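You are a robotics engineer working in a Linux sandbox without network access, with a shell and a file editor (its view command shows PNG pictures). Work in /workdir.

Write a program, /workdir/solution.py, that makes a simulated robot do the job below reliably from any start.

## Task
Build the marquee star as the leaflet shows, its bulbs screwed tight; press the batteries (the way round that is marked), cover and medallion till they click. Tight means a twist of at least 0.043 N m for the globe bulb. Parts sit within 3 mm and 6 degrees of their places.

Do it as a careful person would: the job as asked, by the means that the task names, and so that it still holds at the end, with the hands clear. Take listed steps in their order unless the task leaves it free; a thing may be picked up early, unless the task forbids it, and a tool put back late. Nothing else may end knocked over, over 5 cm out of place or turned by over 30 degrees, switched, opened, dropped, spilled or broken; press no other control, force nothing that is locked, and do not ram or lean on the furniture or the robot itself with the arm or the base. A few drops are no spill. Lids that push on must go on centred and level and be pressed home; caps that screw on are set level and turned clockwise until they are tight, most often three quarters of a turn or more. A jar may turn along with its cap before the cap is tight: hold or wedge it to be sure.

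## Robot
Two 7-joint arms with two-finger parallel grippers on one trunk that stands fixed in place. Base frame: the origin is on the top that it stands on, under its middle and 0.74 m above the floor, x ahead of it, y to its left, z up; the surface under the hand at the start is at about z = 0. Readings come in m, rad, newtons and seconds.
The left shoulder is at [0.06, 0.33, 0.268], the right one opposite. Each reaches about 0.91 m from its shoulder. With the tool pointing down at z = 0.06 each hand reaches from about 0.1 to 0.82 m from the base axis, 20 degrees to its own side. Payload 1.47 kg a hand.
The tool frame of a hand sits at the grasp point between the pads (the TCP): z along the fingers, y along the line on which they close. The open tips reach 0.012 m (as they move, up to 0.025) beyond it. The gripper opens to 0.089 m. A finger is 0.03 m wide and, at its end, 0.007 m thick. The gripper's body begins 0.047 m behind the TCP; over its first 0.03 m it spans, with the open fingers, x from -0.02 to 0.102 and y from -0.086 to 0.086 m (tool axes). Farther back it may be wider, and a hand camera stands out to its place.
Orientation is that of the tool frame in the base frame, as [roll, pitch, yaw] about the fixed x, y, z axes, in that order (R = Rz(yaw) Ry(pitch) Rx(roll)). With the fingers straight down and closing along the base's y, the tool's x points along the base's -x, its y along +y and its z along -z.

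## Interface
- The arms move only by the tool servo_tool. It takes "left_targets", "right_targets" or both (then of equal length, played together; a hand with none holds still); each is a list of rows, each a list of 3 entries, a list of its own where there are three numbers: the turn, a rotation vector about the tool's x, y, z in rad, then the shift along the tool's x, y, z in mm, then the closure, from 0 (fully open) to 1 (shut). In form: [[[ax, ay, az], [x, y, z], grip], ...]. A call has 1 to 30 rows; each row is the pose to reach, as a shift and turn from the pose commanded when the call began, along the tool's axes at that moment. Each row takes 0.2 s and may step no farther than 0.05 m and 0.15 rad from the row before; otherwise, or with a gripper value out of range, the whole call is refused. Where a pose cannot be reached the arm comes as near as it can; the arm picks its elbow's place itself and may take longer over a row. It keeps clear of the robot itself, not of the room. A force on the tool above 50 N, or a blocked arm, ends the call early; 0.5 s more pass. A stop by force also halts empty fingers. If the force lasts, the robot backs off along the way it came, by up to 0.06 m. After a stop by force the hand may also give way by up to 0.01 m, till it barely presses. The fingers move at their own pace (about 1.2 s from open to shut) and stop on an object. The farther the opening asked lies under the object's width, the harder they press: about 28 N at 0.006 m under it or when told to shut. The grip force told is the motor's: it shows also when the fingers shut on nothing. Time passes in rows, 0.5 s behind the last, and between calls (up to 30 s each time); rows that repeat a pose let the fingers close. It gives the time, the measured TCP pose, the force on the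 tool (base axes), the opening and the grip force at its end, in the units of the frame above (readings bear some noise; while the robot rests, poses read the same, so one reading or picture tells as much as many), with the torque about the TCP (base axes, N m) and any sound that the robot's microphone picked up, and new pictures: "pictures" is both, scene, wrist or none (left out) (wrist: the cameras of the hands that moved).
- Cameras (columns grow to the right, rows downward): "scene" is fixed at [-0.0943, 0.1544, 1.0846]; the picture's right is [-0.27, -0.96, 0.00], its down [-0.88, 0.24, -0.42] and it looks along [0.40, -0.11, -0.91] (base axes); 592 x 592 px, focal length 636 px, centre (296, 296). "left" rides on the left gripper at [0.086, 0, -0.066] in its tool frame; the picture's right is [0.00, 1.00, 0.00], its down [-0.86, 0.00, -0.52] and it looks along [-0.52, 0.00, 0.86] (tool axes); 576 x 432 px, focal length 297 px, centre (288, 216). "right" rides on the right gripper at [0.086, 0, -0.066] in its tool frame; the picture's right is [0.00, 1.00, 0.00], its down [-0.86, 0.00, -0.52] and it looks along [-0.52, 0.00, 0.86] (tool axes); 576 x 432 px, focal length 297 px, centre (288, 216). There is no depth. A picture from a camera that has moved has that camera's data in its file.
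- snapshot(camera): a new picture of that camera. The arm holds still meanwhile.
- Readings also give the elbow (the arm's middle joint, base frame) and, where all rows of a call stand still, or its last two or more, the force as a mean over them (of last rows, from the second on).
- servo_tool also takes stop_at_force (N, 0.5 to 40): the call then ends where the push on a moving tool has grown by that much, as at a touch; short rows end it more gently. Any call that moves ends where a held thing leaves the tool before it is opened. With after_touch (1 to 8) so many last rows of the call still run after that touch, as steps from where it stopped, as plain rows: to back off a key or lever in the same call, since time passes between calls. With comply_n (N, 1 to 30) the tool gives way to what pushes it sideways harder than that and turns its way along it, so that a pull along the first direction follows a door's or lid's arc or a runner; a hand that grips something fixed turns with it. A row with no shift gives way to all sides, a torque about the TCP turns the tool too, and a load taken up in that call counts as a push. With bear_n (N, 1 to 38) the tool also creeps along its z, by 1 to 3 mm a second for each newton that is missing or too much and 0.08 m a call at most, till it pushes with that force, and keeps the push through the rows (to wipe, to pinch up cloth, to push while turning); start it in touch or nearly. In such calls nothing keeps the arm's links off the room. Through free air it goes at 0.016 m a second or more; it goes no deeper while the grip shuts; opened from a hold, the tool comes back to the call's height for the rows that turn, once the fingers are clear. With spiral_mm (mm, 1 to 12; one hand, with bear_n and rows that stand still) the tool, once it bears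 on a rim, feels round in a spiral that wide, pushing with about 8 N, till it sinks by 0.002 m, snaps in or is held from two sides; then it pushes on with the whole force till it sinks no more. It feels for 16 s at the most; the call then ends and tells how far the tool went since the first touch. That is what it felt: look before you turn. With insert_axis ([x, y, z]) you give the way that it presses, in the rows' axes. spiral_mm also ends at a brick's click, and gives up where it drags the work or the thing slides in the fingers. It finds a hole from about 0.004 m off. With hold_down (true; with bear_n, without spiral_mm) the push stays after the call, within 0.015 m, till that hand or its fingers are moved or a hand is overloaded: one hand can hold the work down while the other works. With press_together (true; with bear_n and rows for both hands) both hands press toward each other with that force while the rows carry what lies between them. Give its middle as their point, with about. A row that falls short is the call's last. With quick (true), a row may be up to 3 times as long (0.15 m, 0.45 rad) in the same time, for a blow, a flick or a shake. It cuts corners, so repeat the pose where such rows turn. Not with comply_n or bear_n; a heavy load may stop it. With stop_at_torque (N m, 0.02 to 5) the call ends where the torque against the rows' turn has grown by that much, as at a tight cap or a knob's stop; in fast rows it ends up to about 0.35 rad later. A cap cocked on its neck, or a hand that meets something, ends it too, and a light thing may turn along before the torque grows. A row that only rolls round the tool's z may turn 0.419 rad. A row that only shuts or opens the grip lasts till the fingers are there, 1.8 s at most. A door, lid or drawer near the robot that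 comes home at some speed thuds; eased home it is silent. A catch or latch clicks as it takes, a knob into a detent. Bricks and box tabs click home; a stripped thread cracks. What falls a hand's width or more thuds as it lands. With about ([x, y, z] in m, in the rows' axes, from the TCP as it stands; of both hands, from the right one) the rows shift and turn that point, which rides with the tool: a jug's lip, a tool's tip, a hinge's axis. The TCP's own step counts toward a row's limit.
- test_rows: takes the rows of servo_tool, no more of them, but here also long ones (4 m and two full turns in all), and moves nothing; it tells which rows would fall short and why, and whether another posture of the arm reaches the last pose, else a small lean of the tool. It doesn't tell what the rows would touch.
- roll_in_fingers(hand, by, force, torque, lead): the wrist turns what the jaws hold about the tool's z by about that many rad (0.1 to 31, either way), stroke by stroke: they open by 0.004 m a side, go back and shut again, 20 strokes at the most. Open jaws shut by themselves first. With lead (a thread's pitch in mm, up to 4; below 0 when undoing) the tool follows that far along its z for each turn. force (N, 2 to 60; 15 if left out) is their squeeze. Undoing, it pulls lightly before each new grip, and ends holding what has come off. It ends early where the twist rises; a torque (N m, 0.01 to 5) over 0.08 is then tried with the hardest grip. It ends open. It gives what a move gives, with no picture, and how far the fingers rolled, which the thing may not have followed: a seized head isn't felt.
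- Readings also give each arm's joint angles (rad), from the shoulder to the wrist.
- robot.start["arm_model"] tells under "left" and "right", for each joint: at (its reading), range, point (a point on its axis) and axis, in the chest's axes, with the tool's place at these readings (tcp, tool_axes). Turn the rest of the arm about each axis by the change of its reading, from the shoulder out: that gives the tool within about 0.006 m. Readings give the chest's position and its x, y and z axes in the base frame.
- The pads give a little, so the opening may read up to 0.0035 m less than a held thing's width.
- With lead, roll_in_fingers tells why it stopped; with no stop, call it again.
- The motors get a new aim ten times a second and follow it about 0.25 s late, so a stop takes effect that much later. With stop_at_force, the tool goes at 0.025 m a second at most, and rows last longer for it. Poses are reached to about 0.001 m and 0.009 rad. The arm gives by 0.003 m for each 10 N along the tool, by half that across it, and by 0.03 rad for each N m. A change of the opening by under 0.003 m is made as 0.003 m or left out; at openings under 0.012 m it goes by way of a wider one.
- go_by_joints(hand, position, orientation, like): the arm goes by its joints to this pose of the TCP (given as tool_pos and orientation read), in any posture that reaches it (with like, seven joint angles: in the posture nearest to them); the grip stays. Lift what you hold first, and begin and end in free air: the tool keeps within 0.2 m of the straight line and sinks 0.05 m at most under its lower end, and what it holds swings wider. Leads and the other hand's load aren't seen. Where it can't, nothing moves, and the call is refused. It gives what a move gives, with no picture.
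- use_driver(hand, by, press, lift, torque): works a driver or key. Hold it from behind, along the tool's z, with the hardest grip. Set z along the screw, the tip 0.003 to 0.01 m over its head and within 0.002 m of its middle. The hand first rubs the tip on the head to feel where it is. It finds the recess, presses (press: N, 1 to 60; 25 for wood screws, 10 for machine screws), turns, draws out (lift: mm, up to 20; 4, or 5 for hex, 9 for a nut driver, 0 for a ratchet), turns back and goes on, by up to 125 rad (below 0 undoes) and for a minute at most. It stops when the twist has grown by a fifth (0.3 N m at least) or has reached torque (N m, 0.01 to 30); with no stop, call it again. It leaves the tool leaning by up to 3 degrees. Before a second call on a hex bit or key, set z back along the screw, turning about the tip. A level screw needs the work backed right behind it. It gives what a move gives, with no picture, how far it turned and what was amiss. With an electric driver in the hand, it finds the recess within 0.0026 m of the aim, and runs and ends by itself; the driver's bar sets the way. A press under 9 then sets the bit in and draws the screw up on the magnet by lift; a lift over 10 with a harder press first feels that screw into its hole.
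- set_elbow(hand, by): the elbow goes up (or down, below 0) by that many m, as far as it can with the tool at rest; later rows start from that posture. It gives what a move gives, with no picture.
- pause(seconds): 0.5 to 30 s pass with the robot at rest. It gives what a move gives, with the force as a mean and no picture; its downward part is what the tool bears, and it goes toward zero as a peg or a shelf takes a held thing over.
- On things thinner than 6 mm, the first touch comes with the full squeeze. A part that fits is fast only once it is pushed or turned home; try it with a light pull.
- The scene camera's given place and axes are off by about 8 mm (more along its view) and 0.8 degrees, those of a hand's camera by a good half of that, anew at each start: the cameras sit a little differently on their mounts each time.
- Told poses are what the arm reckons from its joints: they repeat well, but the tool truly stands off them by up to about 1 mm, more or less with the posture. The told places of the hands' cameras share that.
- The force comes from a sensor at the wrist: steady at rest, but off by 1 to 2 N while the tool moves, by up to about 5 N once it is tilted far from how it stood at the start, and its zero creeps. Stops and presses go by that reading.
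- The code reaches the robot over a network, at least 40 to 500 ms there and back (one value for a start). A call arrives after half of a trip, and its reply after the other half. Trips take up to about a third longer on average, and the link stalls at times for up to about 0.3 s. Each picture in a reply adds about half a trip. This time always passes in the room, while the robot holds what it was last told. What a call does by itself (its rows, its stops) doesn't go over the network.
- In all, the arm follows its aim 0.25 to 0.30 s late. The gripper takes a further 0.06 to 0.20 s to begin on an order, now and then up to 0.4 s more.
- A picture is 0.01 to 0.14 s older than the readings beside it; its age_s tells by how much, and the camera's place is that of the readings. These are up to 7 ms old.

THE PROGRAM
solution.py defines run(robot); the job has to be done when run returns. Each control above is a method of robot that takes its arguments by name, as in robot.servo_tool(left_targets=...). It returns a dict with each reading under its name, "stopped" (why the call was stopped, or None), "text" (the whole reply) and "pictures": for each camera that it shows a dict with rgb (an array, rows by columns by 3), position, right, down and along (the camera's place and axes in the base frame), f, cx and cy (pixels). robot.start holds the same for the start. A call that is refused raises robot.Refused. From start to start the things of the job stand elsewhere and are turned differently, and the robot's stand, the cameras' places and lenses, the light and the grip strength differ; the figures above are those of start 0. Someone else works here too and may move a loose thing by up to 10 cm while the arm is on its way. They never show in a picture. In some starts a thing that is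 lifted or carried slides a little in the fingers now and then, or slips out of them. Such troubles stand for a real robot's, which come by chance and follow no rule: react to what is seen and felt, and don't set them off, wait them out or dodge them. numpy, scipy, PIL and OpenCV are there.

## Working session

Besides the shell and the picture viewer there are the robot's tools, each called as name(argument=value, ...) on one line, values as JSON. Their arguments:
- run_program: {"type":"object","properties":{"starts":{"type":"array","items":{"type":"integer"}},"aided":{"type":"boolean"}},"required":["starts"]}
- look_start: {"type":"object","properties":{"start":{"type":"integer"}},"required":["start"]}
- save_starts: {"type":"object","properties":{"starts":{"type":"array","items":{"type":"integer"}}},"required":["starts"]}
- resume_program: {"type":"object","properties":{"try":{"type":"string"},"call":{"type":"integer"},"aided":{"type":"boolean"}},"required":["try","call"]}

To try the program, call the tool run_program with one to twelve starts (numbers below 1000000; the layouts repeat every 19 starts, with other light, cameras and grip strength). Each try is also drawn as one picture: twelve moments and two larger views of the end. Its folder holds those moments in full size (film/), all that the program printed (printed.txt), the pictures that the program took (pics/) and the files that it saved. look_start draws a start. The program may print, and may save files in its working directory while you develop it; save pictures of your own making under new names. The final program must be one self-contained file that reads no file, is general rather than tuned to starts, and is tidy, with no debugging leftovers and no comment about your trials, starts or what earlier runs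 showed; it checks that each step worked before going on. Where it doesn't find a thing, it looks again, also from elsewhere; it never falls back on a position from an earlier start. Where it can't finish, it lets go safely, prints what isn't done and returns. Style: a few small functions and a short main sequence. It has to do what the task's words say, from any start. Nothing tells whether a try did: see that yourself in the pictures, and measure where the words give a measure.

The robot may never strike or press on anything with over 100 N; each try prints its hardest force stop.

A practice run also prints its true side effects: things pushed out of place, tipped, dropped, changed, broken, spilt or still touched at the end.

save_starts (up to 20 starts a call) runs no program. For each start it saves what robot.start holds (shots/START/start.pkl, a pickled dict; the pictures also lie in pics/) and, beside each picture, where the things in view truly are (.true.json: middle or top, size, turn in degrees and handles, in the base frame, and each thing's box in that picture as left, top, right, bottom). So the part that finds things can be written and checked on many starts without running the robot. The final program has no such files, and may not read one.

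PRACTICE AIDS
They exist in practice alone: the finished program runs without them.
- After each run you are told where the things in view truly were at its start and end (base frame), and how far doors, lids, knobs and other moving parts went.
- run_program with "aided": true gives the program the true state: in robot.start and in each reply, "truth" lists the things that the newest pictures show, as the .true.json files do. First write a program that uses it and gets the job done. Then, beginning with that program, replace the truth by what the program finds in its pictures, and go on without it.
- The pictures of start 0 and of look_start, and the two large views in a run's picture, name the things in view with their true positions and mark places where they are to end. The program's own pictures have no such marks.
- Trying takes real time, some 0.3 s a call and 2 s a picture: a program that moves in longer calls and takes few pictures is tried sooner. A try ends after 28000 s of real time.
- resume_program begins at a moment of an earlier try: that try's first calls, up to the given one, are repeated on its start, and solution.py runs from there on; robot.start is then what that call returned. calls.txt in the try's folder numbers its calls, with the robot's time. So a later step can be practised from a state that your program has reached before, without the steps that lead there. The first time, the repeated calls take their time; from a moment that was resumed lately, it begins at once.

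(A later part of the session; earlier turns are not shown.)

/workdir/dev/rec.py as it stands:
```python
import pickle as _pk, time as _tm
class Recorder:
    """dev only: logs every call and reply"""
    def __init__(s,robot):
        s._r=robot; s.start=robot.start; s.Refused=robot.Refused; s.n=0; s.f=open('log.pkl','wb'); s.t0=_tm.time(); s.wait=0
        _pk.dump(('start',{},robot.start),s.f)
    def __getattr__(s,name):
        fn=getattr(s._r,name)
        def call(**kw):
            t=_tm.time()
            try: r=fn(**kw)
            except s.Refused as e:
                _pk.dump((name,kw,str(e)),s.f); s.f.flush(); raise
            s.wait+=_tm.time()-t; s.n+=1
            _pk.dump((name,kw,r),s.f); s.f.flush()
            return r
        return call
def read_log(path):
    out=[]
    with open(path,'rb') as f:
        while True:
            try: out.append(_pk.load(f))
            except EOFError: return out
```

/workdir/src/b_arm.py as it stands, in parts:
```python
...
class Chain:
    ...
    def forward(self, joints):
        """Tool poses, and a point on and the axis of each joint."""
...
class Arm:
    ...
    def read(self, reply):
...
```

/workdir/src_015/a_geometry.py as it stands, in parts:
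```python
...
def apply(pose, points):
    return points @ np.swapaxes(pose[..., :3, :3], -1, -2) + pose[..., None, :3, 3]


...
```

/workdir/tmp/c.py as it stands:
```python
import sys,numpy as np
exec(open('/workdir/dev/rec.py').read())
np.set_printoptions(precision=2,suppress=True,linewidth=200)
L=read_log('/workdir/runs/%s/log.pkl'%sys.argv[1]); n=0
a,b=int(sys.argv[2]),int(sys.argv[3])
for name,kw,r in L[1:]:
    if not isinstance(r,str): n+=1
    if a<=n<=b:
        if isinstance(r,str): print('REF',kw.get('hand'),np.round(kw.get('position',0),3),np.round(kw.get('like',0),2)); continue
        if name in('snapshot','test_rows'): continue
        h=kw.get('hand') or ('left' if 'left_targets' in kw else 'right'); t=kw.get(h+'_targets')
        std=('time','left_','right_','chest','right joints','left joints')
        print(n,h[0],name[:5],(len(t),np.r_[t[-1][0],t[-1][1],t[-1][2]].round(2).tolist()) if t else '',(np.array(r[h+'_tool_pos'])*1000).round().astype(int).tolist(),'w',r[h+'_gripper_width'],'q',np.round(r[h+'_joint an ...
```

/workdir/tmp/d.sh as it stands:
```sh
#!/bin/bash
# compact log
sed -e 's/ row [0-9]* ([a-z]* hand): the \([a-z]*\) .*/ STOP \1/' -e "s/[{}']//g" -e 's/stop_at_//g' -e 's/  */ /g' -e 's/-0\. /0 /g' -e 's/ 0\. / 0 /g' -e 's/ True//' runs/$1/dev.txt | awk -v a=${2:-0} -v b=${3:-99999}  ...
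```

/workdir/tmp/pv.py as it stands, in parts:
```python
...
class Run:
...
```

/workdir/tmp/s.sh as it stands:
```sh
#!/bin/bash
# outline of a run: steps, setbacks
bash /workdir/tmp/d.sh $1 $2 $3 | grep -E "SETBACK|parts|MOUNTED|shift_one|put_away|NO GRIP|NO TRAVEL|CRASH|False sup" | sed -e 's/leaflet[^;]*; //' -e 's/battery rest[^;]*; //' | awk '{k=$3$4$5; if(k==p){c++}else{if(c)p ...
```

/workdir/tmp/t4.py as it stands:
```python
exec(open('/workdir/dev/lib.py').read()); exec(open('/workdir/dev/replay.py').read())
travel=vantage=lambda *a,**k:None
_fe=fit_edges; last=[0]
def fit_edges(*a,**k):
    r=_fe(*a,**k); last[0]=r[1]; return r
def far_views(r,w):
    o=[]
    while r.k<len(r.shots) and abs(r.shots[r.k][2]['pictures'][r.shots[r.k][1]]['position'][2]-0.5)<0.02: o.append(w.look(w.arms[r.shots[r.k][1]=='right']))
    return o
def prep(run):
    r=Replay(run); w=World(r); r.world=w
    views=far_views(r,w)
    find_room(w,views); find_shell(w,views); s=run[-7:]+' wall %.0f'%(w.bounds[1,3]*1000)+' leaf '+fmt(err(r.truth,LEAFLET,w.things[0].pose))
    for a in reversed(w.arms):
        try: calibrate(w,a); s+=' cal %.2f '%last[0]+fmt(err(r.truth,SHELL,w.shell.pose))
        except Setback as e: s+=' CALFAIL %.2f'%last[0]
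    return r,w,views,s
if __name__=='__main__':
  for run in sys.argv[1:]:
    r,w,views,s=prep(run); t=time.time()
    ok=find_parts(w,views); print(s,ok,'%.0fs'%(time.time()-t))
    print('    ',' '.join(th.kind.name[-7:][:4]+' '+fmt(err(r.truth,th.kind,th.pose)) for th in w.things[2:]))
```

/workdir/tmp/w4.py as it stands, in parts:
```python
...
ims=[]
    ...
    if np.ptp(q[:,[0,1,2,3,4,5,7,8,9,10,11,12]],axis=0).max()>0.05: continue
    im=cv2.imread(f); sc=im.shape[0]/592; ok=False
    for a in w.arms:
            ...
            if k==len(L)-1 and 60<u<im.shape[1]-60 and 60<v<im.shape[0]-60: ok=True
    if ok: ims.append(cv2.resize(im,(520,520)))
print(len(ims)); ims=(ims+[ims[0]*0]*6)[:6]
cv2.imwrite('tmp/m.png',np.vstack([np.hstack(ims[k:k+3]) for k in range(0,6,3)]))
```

View /workdir/tmp/m.png

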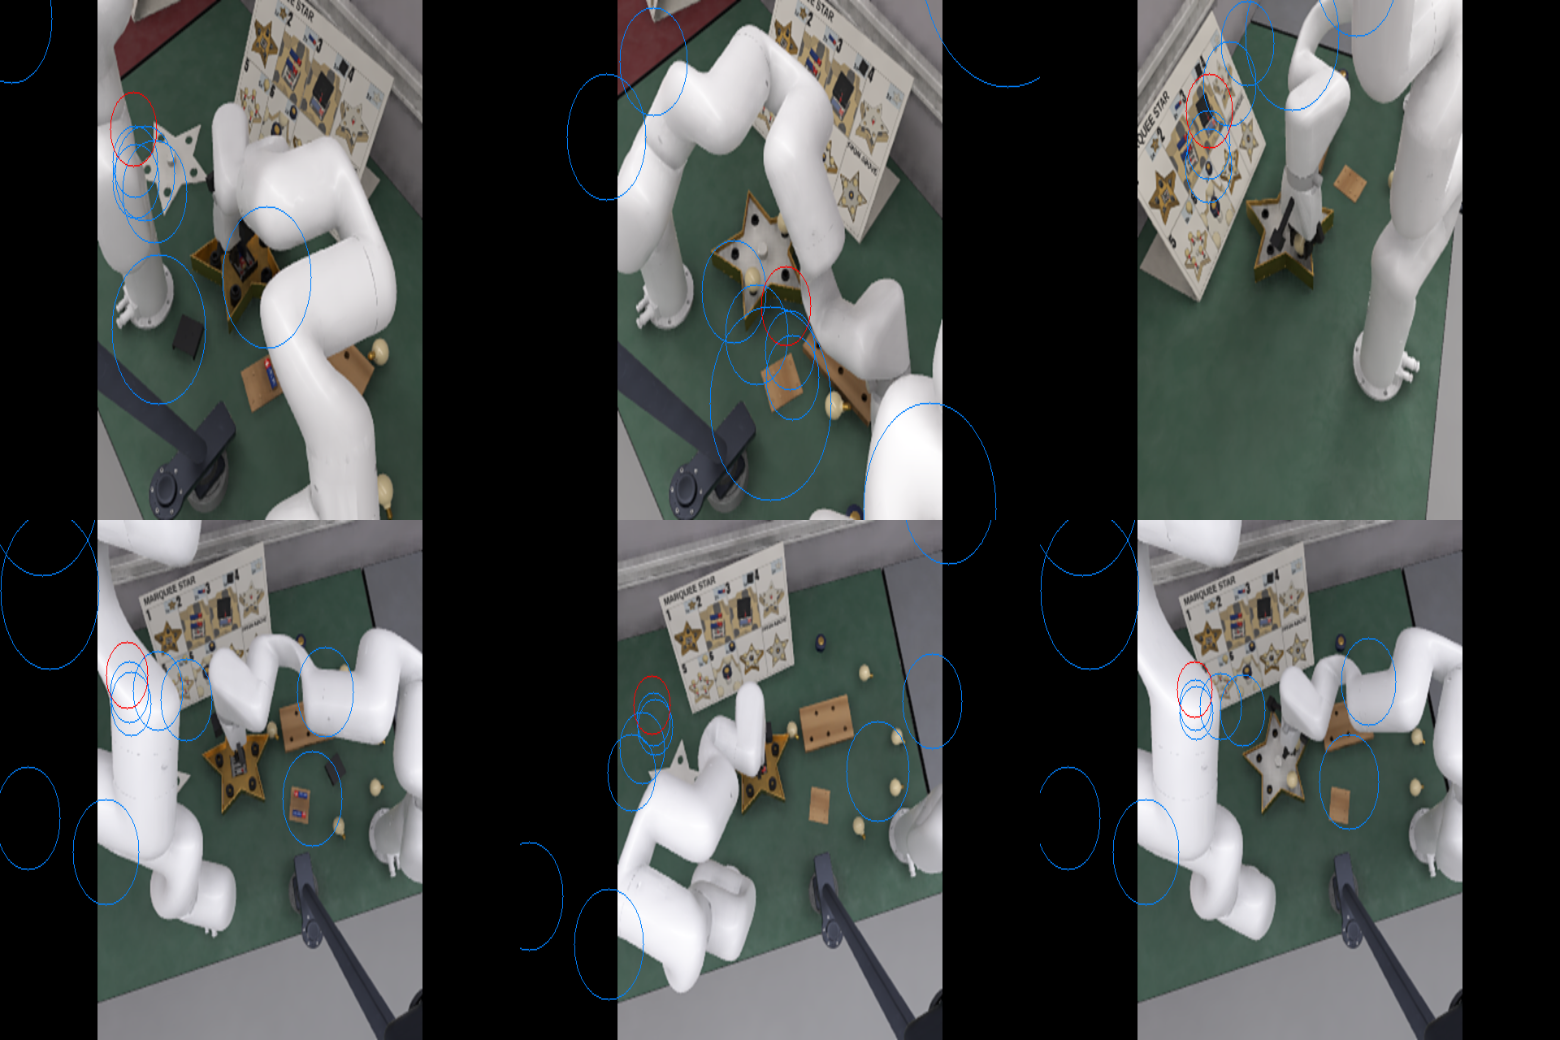

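```bash
cd /workdir && export OMP_NUM_THREADS=1 OPENBLAS_NUM_THREADS=1 && python - <<'EOF'
s=open('tmp/w4.py').read()
s=s.replace("im=cv2.imread(f); sc=","im=cv2.imread(f); h=im.shape[0]; x0=(im.shape[1]-h)//2; im=cv2.resize(im[:,x0:x0+h],(1184,1184),interpolation=3); sc=")
s=s.replace("ok=True","ok=(int(u),int(v))").replace("if ok: ims.append(cv2.resize(im,(520,520)))","if ok: ims.append(np.pad(im,((220,220),(220,220),(0,0)))[ok[1]+40:ok[1]+440,ok[0]+20:ok[0]+420])")
s=s.replace("[:6]","[:12]").replace("ims[k:k+3]) for k in range(0,6,3)","ims[k:k+4]) for k in range(0,12,4)").replace("[ims[0]*0]*6","[ims[0]*0]*12")
open('tmp/w4.py','w').write(s)
EOF
python tmp/w4.py
```

```text
15
```

View /workdir/tmp/m.png

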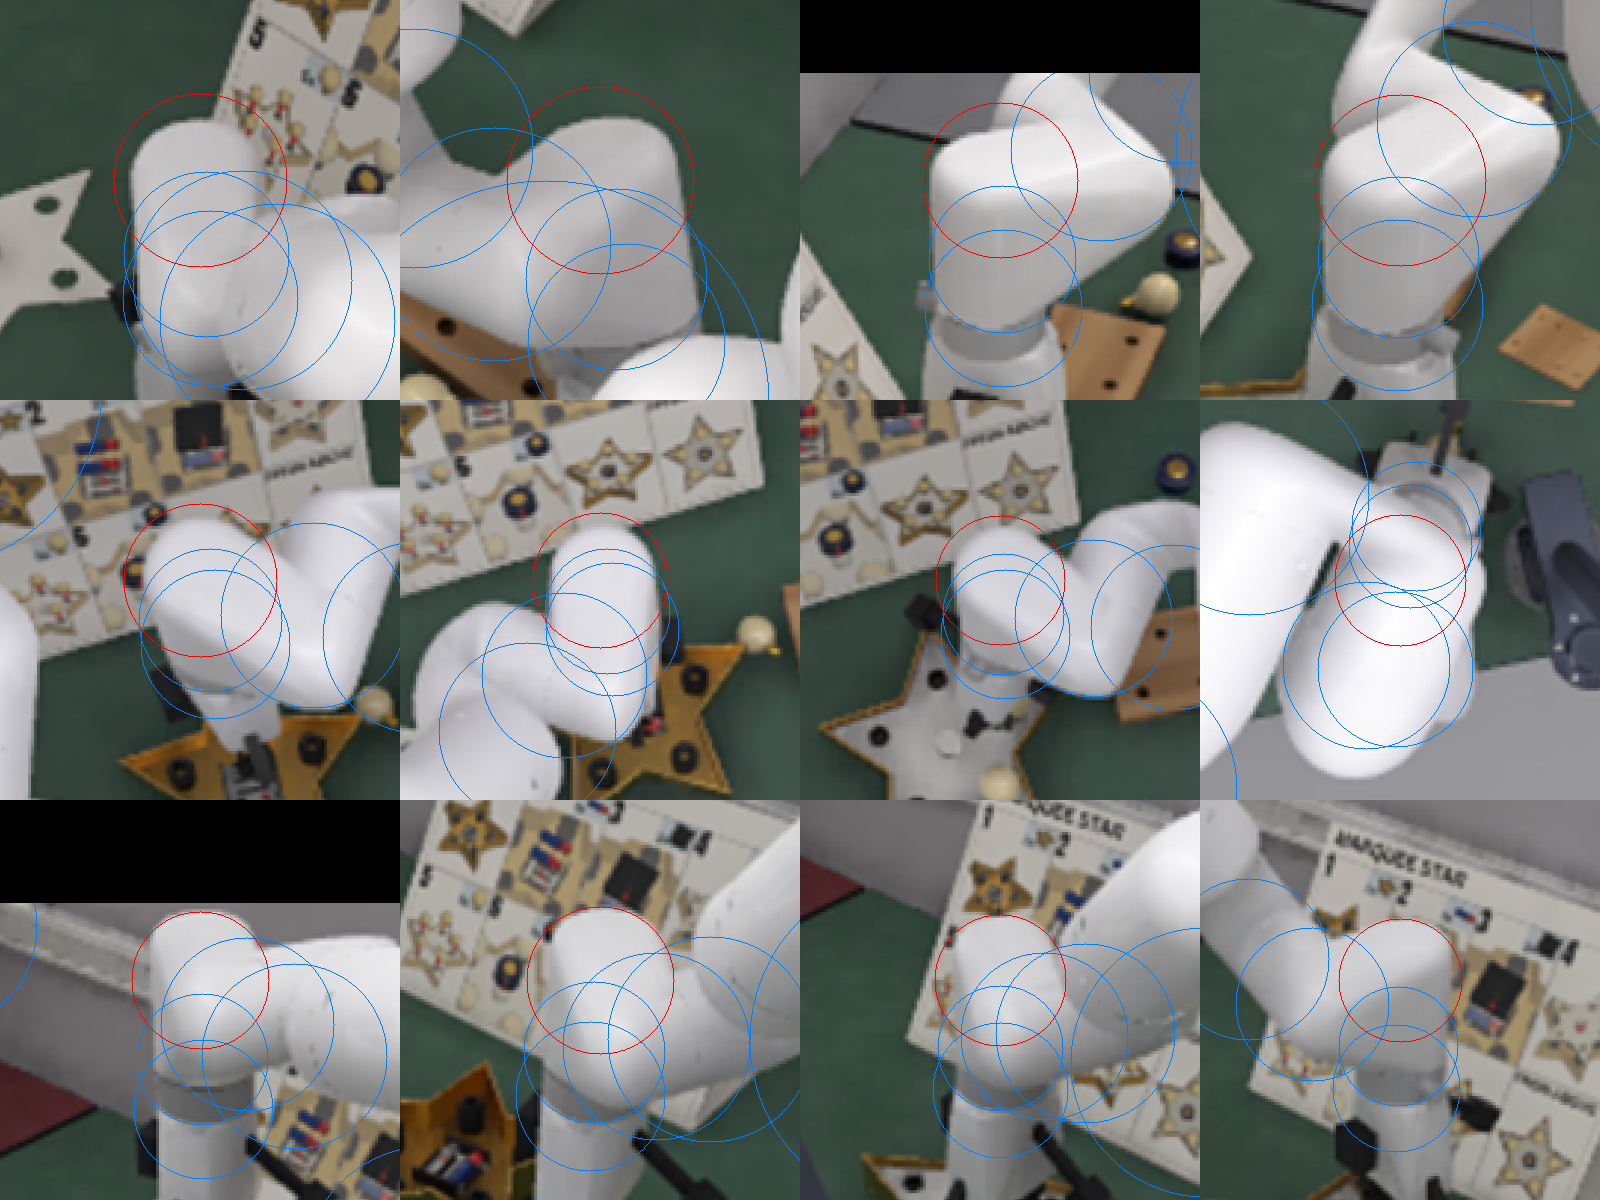

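```bash
cd /workdir && bash tmp/s.sh 016_start31 | head -20; n=$(grep -m1 SETBACK runs/016_start31/dev.txt | awk '{print $1}'); awk -v a=$((n-16)) -v b=$((n+3)) '$1>=a && $1<=b' runs/016_start31/dev.txt | cut -c1-220; python tmp/c.py 016_start31 $((n-12)) $((n+4)) | cut -c1-330
```

```text
 58 69 parts shell 331 151 0; face 309 502 0; holder 382 -104 0; battery 97 36 11; battery 142 49 11; cover 
107 181 MOUNTED battery
   x2
178 275 MOUNTED cover
205 312 MOUNTED face
316 492 MOUNTED bulb
   x2
456 710 SETBACK in travel : the left arm was stopped: stopped in STOP force
456 710 == put_away
465 739 SETBACK in travel : the left arm was stopped: stopped in STOP arm
516 804 parts shell 335 146 0; holder 382 -105 0; medallion 101 -204 0; bulb 216 -33 19; bulb 215 -224 20; b
624 994 MOUNTED bulb
   x2
735 1184 == shift_one
855 1376 MOUNTED bulb
900 1455 SETBACK in fit_medallion : the medallion did not click
945 1507 parts shell 334 149 0; holder 381 -105 0; medallion 335 150 41
951 1529 see medallion False sup 0.29 [334.8 149.8 41. 0 0. 0 ] moved 0.0 err 1/2/0
   x3
966 1546 NO GRIP w 55.4
440  673   see bulb True sup 0.98 [ 133.1 -126.5   18.7  180.    68.4   85.8] moved 1.6 err 1/-1/-179/1
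440  673 choose bulb [ 133.1 -126.5   18.7] ('left', 'tilt 29') 1.0s
445  679   see bulb True sup 0.97 [ 132.8 -126.7   19.4  180.    67.8   85.7] moved 0.9 err 1/-0/-179/1
446  681   gripped w 38.5
448  683 REFUSED go_by_joints left load True room 30 30 self 30 30 q [ 1.3 -0.   0.1  2.6  1.1  0.3 -1.5] -> [ 1.3  0.2 -0.1  2.6  0.6 -0.3  2.4]
449  685 REFUSED go_by_joints left load True room 30 30 self 30 30 q [ 1.2 -0.3  0.1  2.6  0.7  0.5 -1.5] -> [ 1.2  0.1 -0.1  2.1  2.4 -0.3  2.4]
451  692 REFUSED go_by_joints left load True room 30 30 self 30 30 q [ 0.5 -0.3  0.5  2.5  0.   0.2  2.4] -> [ 1.3  0.2 -0.1  2.6  0.6 -0.3  2.4]
453  697 REFUSED go_by_joints left load True room 30 30 self 30 30 q [ 0.6 -0.3  0.4  2.5  0.   0.2  2.4] -> [ 1.3  0.2 -0.1  2.6  0.6 -0.3  2.4]
456  710     l {'stop_at_force': 8} z 177.1 w 37.1 F 33.1 20.9 -13.0 Tz -2.29 q7 2.38 row 29 (left hand): the force on the tool passed its limit at 53 N (the rea
456  710 SETBACK in travel : the left arm was stopped: stopped in row 29 (left hand): the force on the tool passed its limit at 53 N (the readings are from after the stop); the commanded pose is now the measured one
456  710 == clear_hands
456  710 == put_away
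456  710 == stand_bulb
456  710 REFUSED go_by_joints left load True room 30 30 self 30 30 q [ 0.9  0.   0.3  2.6  0.4 -0.2  2.4] -> [ 1.3  0.2 -0.1  2.6  0.6 -0.3  2.4]
458  716 REFUSED go_by_joints left load True room 30 30 self 30 30 q [ 1.1 -0.   0.1  2.1  1.1  0.6  2.4] -> [ 1.3  0.1 -0.1  2.2  2.1 -0.3  2.4]
444 l servo (10, [-0.0, -0.0, 0.0, -11.49, 0.0, 45.0, 0.4]) [136, -120, 34] w 0.054 q [1.32, 0.25, 0.14, 2.44, 1.58, 0.18, -2.0]
446 l servo (1, [-0.0, -0.0, 0.0, 0.0, 0.0, 0.0, 1.0]) [136, -120, 34] w 0.0385 q [1.32, 0.25, 0.14, 2.44, 1.58, 0.18, -2.0]
447 l servo (3, [-0.0, -0.0, -0.0, 5.75, 0.0, -10.53, 1.0]) [136, -120, 46] w 0.0385 q [1.32, 0.21, 0.13, 2.46, 1.5, 0.19, -1.91]
448 l servo (3, [-0.0, -0.0, -0.0, 12.12, 0.0, -59.47, 1.0]) [142, -103, 104] w 0.0385 q [1.31, -0.03, 0.09, 2.59, 1.08, 0.27, -1.51]
REF left [ 0.35 -0.1   0.13] [ 1.27  0.15 -0.12  2.56  0.63 -0.31  2.41]
449 l go_by  [142, -103, 185] w 0.0385 q [1.23, -0.26, 0.1, 2.58, 0.67, 0.47, -1.51]
REF left [ 0.35 -0.1   0.18] [ 1.23  0.12 -0.06  2.12  2.4  -0.3   2.41]
450 l go_by  [144, -102, 268] w 0.0385 q [1.18, -0.4, 0.09, 2.46, 0.5, 0.72, -1.52]
451 l go_by  [346, -97, 268] w 0.0385 q [0.55, -0.26, 0.45, 2.49, 0.03, 0.19, 2.4]
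REF left [ 0.35 -0.1   0.13] [ 1.27  0.15 -0.12  2.56  0.63 -0.31  2.41]
452 l go_by  [418, 114, 316] w 0.0385 q [0.55, -0.2, -0.0, 2.0, -0.0, 1.35, 2.41]
453 l go_by  [346, -97, 268] w 0.0385 q [0.57, -0.26, 0.42, 2.49, 0.01, 0.18, 2.42]
REF left [ 0.35 -0.1   0.13] [ 1.27  0.15 -0.12  2.56  0.63 -0.31  2.41]
455 l servo (30, [0.07, -0.08, -0.2, -3.45, -24.83, 35.35, 1.0]) [339, -116, 230] w 0.0385 q [0.74, -0.12, 0.32, 2.51, 0.29, 0.03, 2.35]
456 l servo (30, [-0.0, 0.01, -0.18, 28.03, -17.56, 38.55, 1.0]) [291, -133, 177] w 0.0371 q [0.86, 0.0, 0.35, 2.58, 0.43, -0.2, 2.38] stops so far: 1, the hardest at 53 N stopped in row 29 (left hand): the force on the tool passed its limit at 53 N (the readings are from after the stop); the commanded pose is now the measured o
REF left [ 0.35 -0.1   0.13] [ 1.27  0.15 -0.12  2.56  0.63 -0.31  2.41]
457 l go_by  [253, -41, 316] w 0.0385 q [1.04, -0.2, 0.05, 2.0, 0.01, 1.35, 2.38] stops so far: 1, the hardest at 53 N
458 l go_by  [248, -227, 320] w 0.0385 q [1.06, -0.03, 0.09, 2.1, 1.06, 0.56, 2.4] stops so far: 1, the hardest at 53 N
REF left [ 0.35 -0.1   0.17] [ 1.33  0.13 -0.12  2.21  2.12 -0.25  2.41]
459 l go_by  [264, -36, 316] w 0.0385 q [1.06, -0.2, 0.0, 2.0, 0.0, 1.35, 2.4] stops so far: 1, the hardest at 53 N
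460 l go_by  [290, -236, 386] w 0.0385 q [1.06, -0.05, 0.04, 2.03, 1.28, 0.5, 2.41] stops so far: 1, the hardest at 53 N
REF left [ 0.35 -0.1   0.21] [ 1.07  0.09  0.08  2.06  2.57 -0.36  2.41]
```

```bash
cd /workdir && export OMP_NUM_THREADS=1 OPENBLAS_NUM_THREADS=1 && cat > tmp/w5.py <<'EOF'
exec(open('/workdir/tmp/pv.py').read())
np.set_printoptions(precision=3,suppress=True)
R=Run('016_start31'); w=R.w
a=w.arms[0]
for c in (455,456,465):
    a.read(R.states[c]); T,P,A=a.chain.forward(a.joints[None]); print(c,a.joints,'F',a.force,'T',R.states[c]['left_wrist_torque'],'right q',R.states[c]['right_joint angles']); print(a.pose[:3]); print('in tool frame',apply(inv(a.pose),P[0])[[1,3,5]],'F tool',a.force@a.pose[:3,:3],'T tool',np.array(R.states[c]['left_wrist_torque'])@a.pose[:3,:3])
n=0
for name,kw,r in R.L[1:]:
    if isinstance(r,str):
        if 446<n<466: print(n,r[:400])
    else:
        n+=1
        if n in(454,464,465): print(n,name,r['text'][-500:])
EOF
python tmp/w5.py; python tmp/c.py 016_start31 461 470 | cut -c1-260
```

```text
455 [ 0.735 -0.122  0.321  2.51   0.29   0.026  2.349] F [ 0.4  0.2 -0.4] T [-0.04, 0.03, -0.05] right q [0.487, 0.007, -0.037, 0.785, 0.0, 1.21, 0.513]
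[[ 0.113  0.932  0.345  0.339]
 [ 0.818  0.109 -0.565 -0.117]
 [-0.564  0.346 -0.75   0.23 ]]
in tool frame [[ 0.312 -0.198 -0.377]
 [ 0.127 -0.098 -0.588]
 [ 0.053 -0.054 -0.247]] F tool [0.435 0.256 0.325] T tool [ 0.048 -0.051  0.007]
456 [ 0.86   0.003  0.347  2.583  0.433 -0.201  2.382] F [ 33.1  20.9 -13. ] T [-2.12, 1.83, -2.29] right q [0.487, 0.005, -0.037, 0.791, -0.003, 1.204, 0.515]
[[ 0.049  0.948  0.315  0.291]
 [ 0.787  0.157 -0.597 -0.133]
 [-0.615  0.277 -0.738  0.177]]
in tool frame [[ 0.297 -0.121 -0.416]
 [ 0.079 -0.029 -0.597]
 [ 0.055 -0.052 -0.247]] F tool [26.078 31.056  7.54 ] T tool [ 2.744 -2.356 -0.071]
465 [ 0.82   0.019  0.26   2.538  0.405 -0.155  2.429] F [ 28.8  29.7 -14.2] T [-2.69, 1.43, -2.57] right q [0.487, -0.002, -0.035, 0.813, -0.002, 1.19, 0.513]
[[-0.074  0.929  0.364  0.347]
 [ 0.78   0.281 -0.559 -0.114]
 [-0.621  0.243 -0.745  0.181]]
in tool frame [[ 0.313 -0.121 -0.417]
 [ 0.091 -0.038 -0.596]
 [ 0.057 -0.049 -0.247]] F tool [29.871 31.639  4.46 ] T tool [ 2.91  -2.72   0.138]
448 it found no way there; nothing moved
449 it found no way there; nothing moved
451 it found no way there; nothing moved
453 it found no way there; nothing moved
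454 test_rows every row is in reach
456 it found no way there; nothing moved
458 it found no way there; nothing moved
460 it found no way there; nothing moved
462 it found no way there; nothing moved
464 servo_tool -0.1107, 0.821]
right_orientation: [-2.321, -0.915, -0.484]
right_wrist_force: [-0.2, 0.3, -0.7]
right_wrist_torque: [0.0, -0.11, -0.08]
right_gripper_width: 0.0518
right_grip_force: 0.1
right_joint angles: [0.487, 0.003, -0.035, 0.798, -0.002, 1.199, 0.515]
right_elbow: [0.1081, -0.3061, 0.561]
left joints allow a turn about the tool's z of: [6.283, -1.396]
chest position: [0.0001, -0.0, 0.2679]
chest axes: [[1.0, 0.0, 0.0], [0.0, 1.0, 0.0], [0.0, 0.0, 1.0]]
stops so far: 1, the hardest at 53 N
465 servo_tool : [0.0, 0.02, 0.02]
right_gripper_width: 0.0518
right_grip_force: 0.1
right_joint angles: [0.487, -0.002, -0.035, 0.813, -0.002, 1.19, 0.513]
right_elbow: [0.107, -0.307, 0.5609]
left joints allow a turn about the tool's z of: [6.283, -0.698]
chest position: [0.0004, 0.0003, 0.2679]
chest axes: [[1.0, 0.0003, -0.0008], [-0.0003, 1.0, -0.0007], [0.0008, 0.0007, 1.0]]
stops so far: 2, the hardest at 53 N
stopped in row 30 (left hand): the arm was blocked; the commanded pose is now the measured one
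465 it found no way there; nothing moved
461 l go_by  [352, 30, 316] w 0.0385 q [0.76, -0.2, 0.04, 2.0, 0.01, 1.35, 2.4] stops so far: 1, the hardest at 53 N
462 l go_by  [346, -97, 268] w 0.0385 q [0.56, -0.26, 0.44, 2.49, 0.02, 0.19, 2.41] stops so far: 1, the hardest at 53 N
REF left [ 0.35 -0.1   0.13] [ 1.27  0.15 -0.12  2.56  0.63 -0.31  2.41]
464 l servo (30, [0.07, -0.08, -0.2, -2.76, -24.98, 35.66, 1.0]) [339, -116, 229] w 0.0385 q [0.71, -0.12, 0.35, 2.51, 0.29, 0.03, 2.36] stops so far: 1, the hardest at 53 N
465 l servo (30, [-0.0, 0.0, -0.18, 27.61, -17.46, 38.48, 1.0]) [347, -114, 181] w 0.0385 q [0.82, 0.02, 0.26, 2.54, 0.4, -0.16, 2.43] stops so far: 2, the hardest at 53 N stopped in row 30 (left hand): the arm was blocked; the commanded pose is now the measur
REF left [ 0.24 -0.03  0.12] [ 1.11 -0.13 -0.01  2.58  0.03  0.57  0.85]
466 l go_by  [299, -13, 315] w 0.0385 q [0.9, -0.2, 0.06, 2.0, 0.01, 1.35, 1.64] stops so far: 2, the hardest at 53 N
467 l go_by  [240, -28, 158] w 0.0385 q [1.02, -0.22, 0.08, 2.53, 0.04, 0.7, 0.83] stops so far: 2, the hardest at 53 N
468 l go_by  [240, -28, 118] w 0.0385 q [1.02, -0.13, 0.09, 2.57, 0.04, 0.57, 0.84] stops so far: 2, the hardest at 53 N
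470 l servo (12, [-0.0, -0.0, 0.0, -3.82, -6.35, 54.6, 1.0]) [240, -28, 63] w 0.0385 q [1.0, 0.02, 0.1, 2.62, 0.05, 0.37, 0.82] stops so far: 2, the hardest at 53 N
```

```bash
cd /workdir && export OMP_NUM_THREADS=1 OPENBLAS_NUM_THREADS=1 && ls runs/016_start31/film; cat > tmp/w6.py <<'EOF'
exec(open('/workdir/tmp/pv.py').read())
import glob
R=Run('016_start31'); print(R.L[0][2]['pictures']['scene']['position'])
ims=[R.L[0][2]['pictures']['scene']['rgb'][...,::-1]]
for f in sorted(glob.glob('runs/016_start31/film/*.png'))[5:9]:
    im=cv2.imread(f); h=im.shape[0]; x0=(im.shape[1]-h)//2; ims.append(cv2.resize(im[:,x0:x0+h],(592,592),interpolation=3))
cv2.imwrite('tmp/m.png',np.hstack([ims[0],*ims[2:4]]))
print(R.states[456]['text'])
EOF
python tmp/w6.py
```

```text
00_0s.png
01_57s.png
02_118s.png
03_200s.png
04_279s.png
05_430s.png
06_598s.png
07_880s.png
08_1027s.png
09_1265s.png
10_1480s.png
11_1786s.png
[-0.2 -0.3  1. ]
time: 710.3
left_tool_pos: [0.291, -0.1331, 0.1771]
left_orientation: [2.782, 0.663, 1.508]
left_wrist_force: [33.1, 20.9, -13.0]
left_wrist_torque: [-2.12, 1.83, -2.29]
left_gripper_width: 0.0371
left_grip_force: 28.0
left_joint angles: [0.86, 0.003, 0.347, 2.583, 0.433, -0.201, 2.382]
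left_elbow: [0.079, 0.28, 0.561]
right_tool_pos: [0.5109, -0.1123, 0.8221]
right_orientation: [-2.321, -0.915, -0.485]
right_wrist_force: [-0.5, -1.0, 0.6]
right_wrist_torque: [0.02, -0.02, 0.0]
right_gripper_width: 0.0518
right_grip_force: 0.0
right_joint angles: [0.487, 0.005, -0.037, 0.791, -0.003, 1.204, 0.515]
right_elbow: [0.1081, -0.3069, 0.561]
left joints allow a turn about the tool's z of: [5.411, -0.698]
chest position: [0.0002, -0.0001, 0.2679]
chest axes: [[1.0, -0.0003, -0.001], [0.0003, 1.0, -0.0004], [0.001, 0.0004, 1.0]]
stops so far: 1, the hardest at 53 N
stopped in row 29 (left hand): the force on the tool passed its limit at 53 N (the readings are from after the stop); the commanded pose is now the measured one
```

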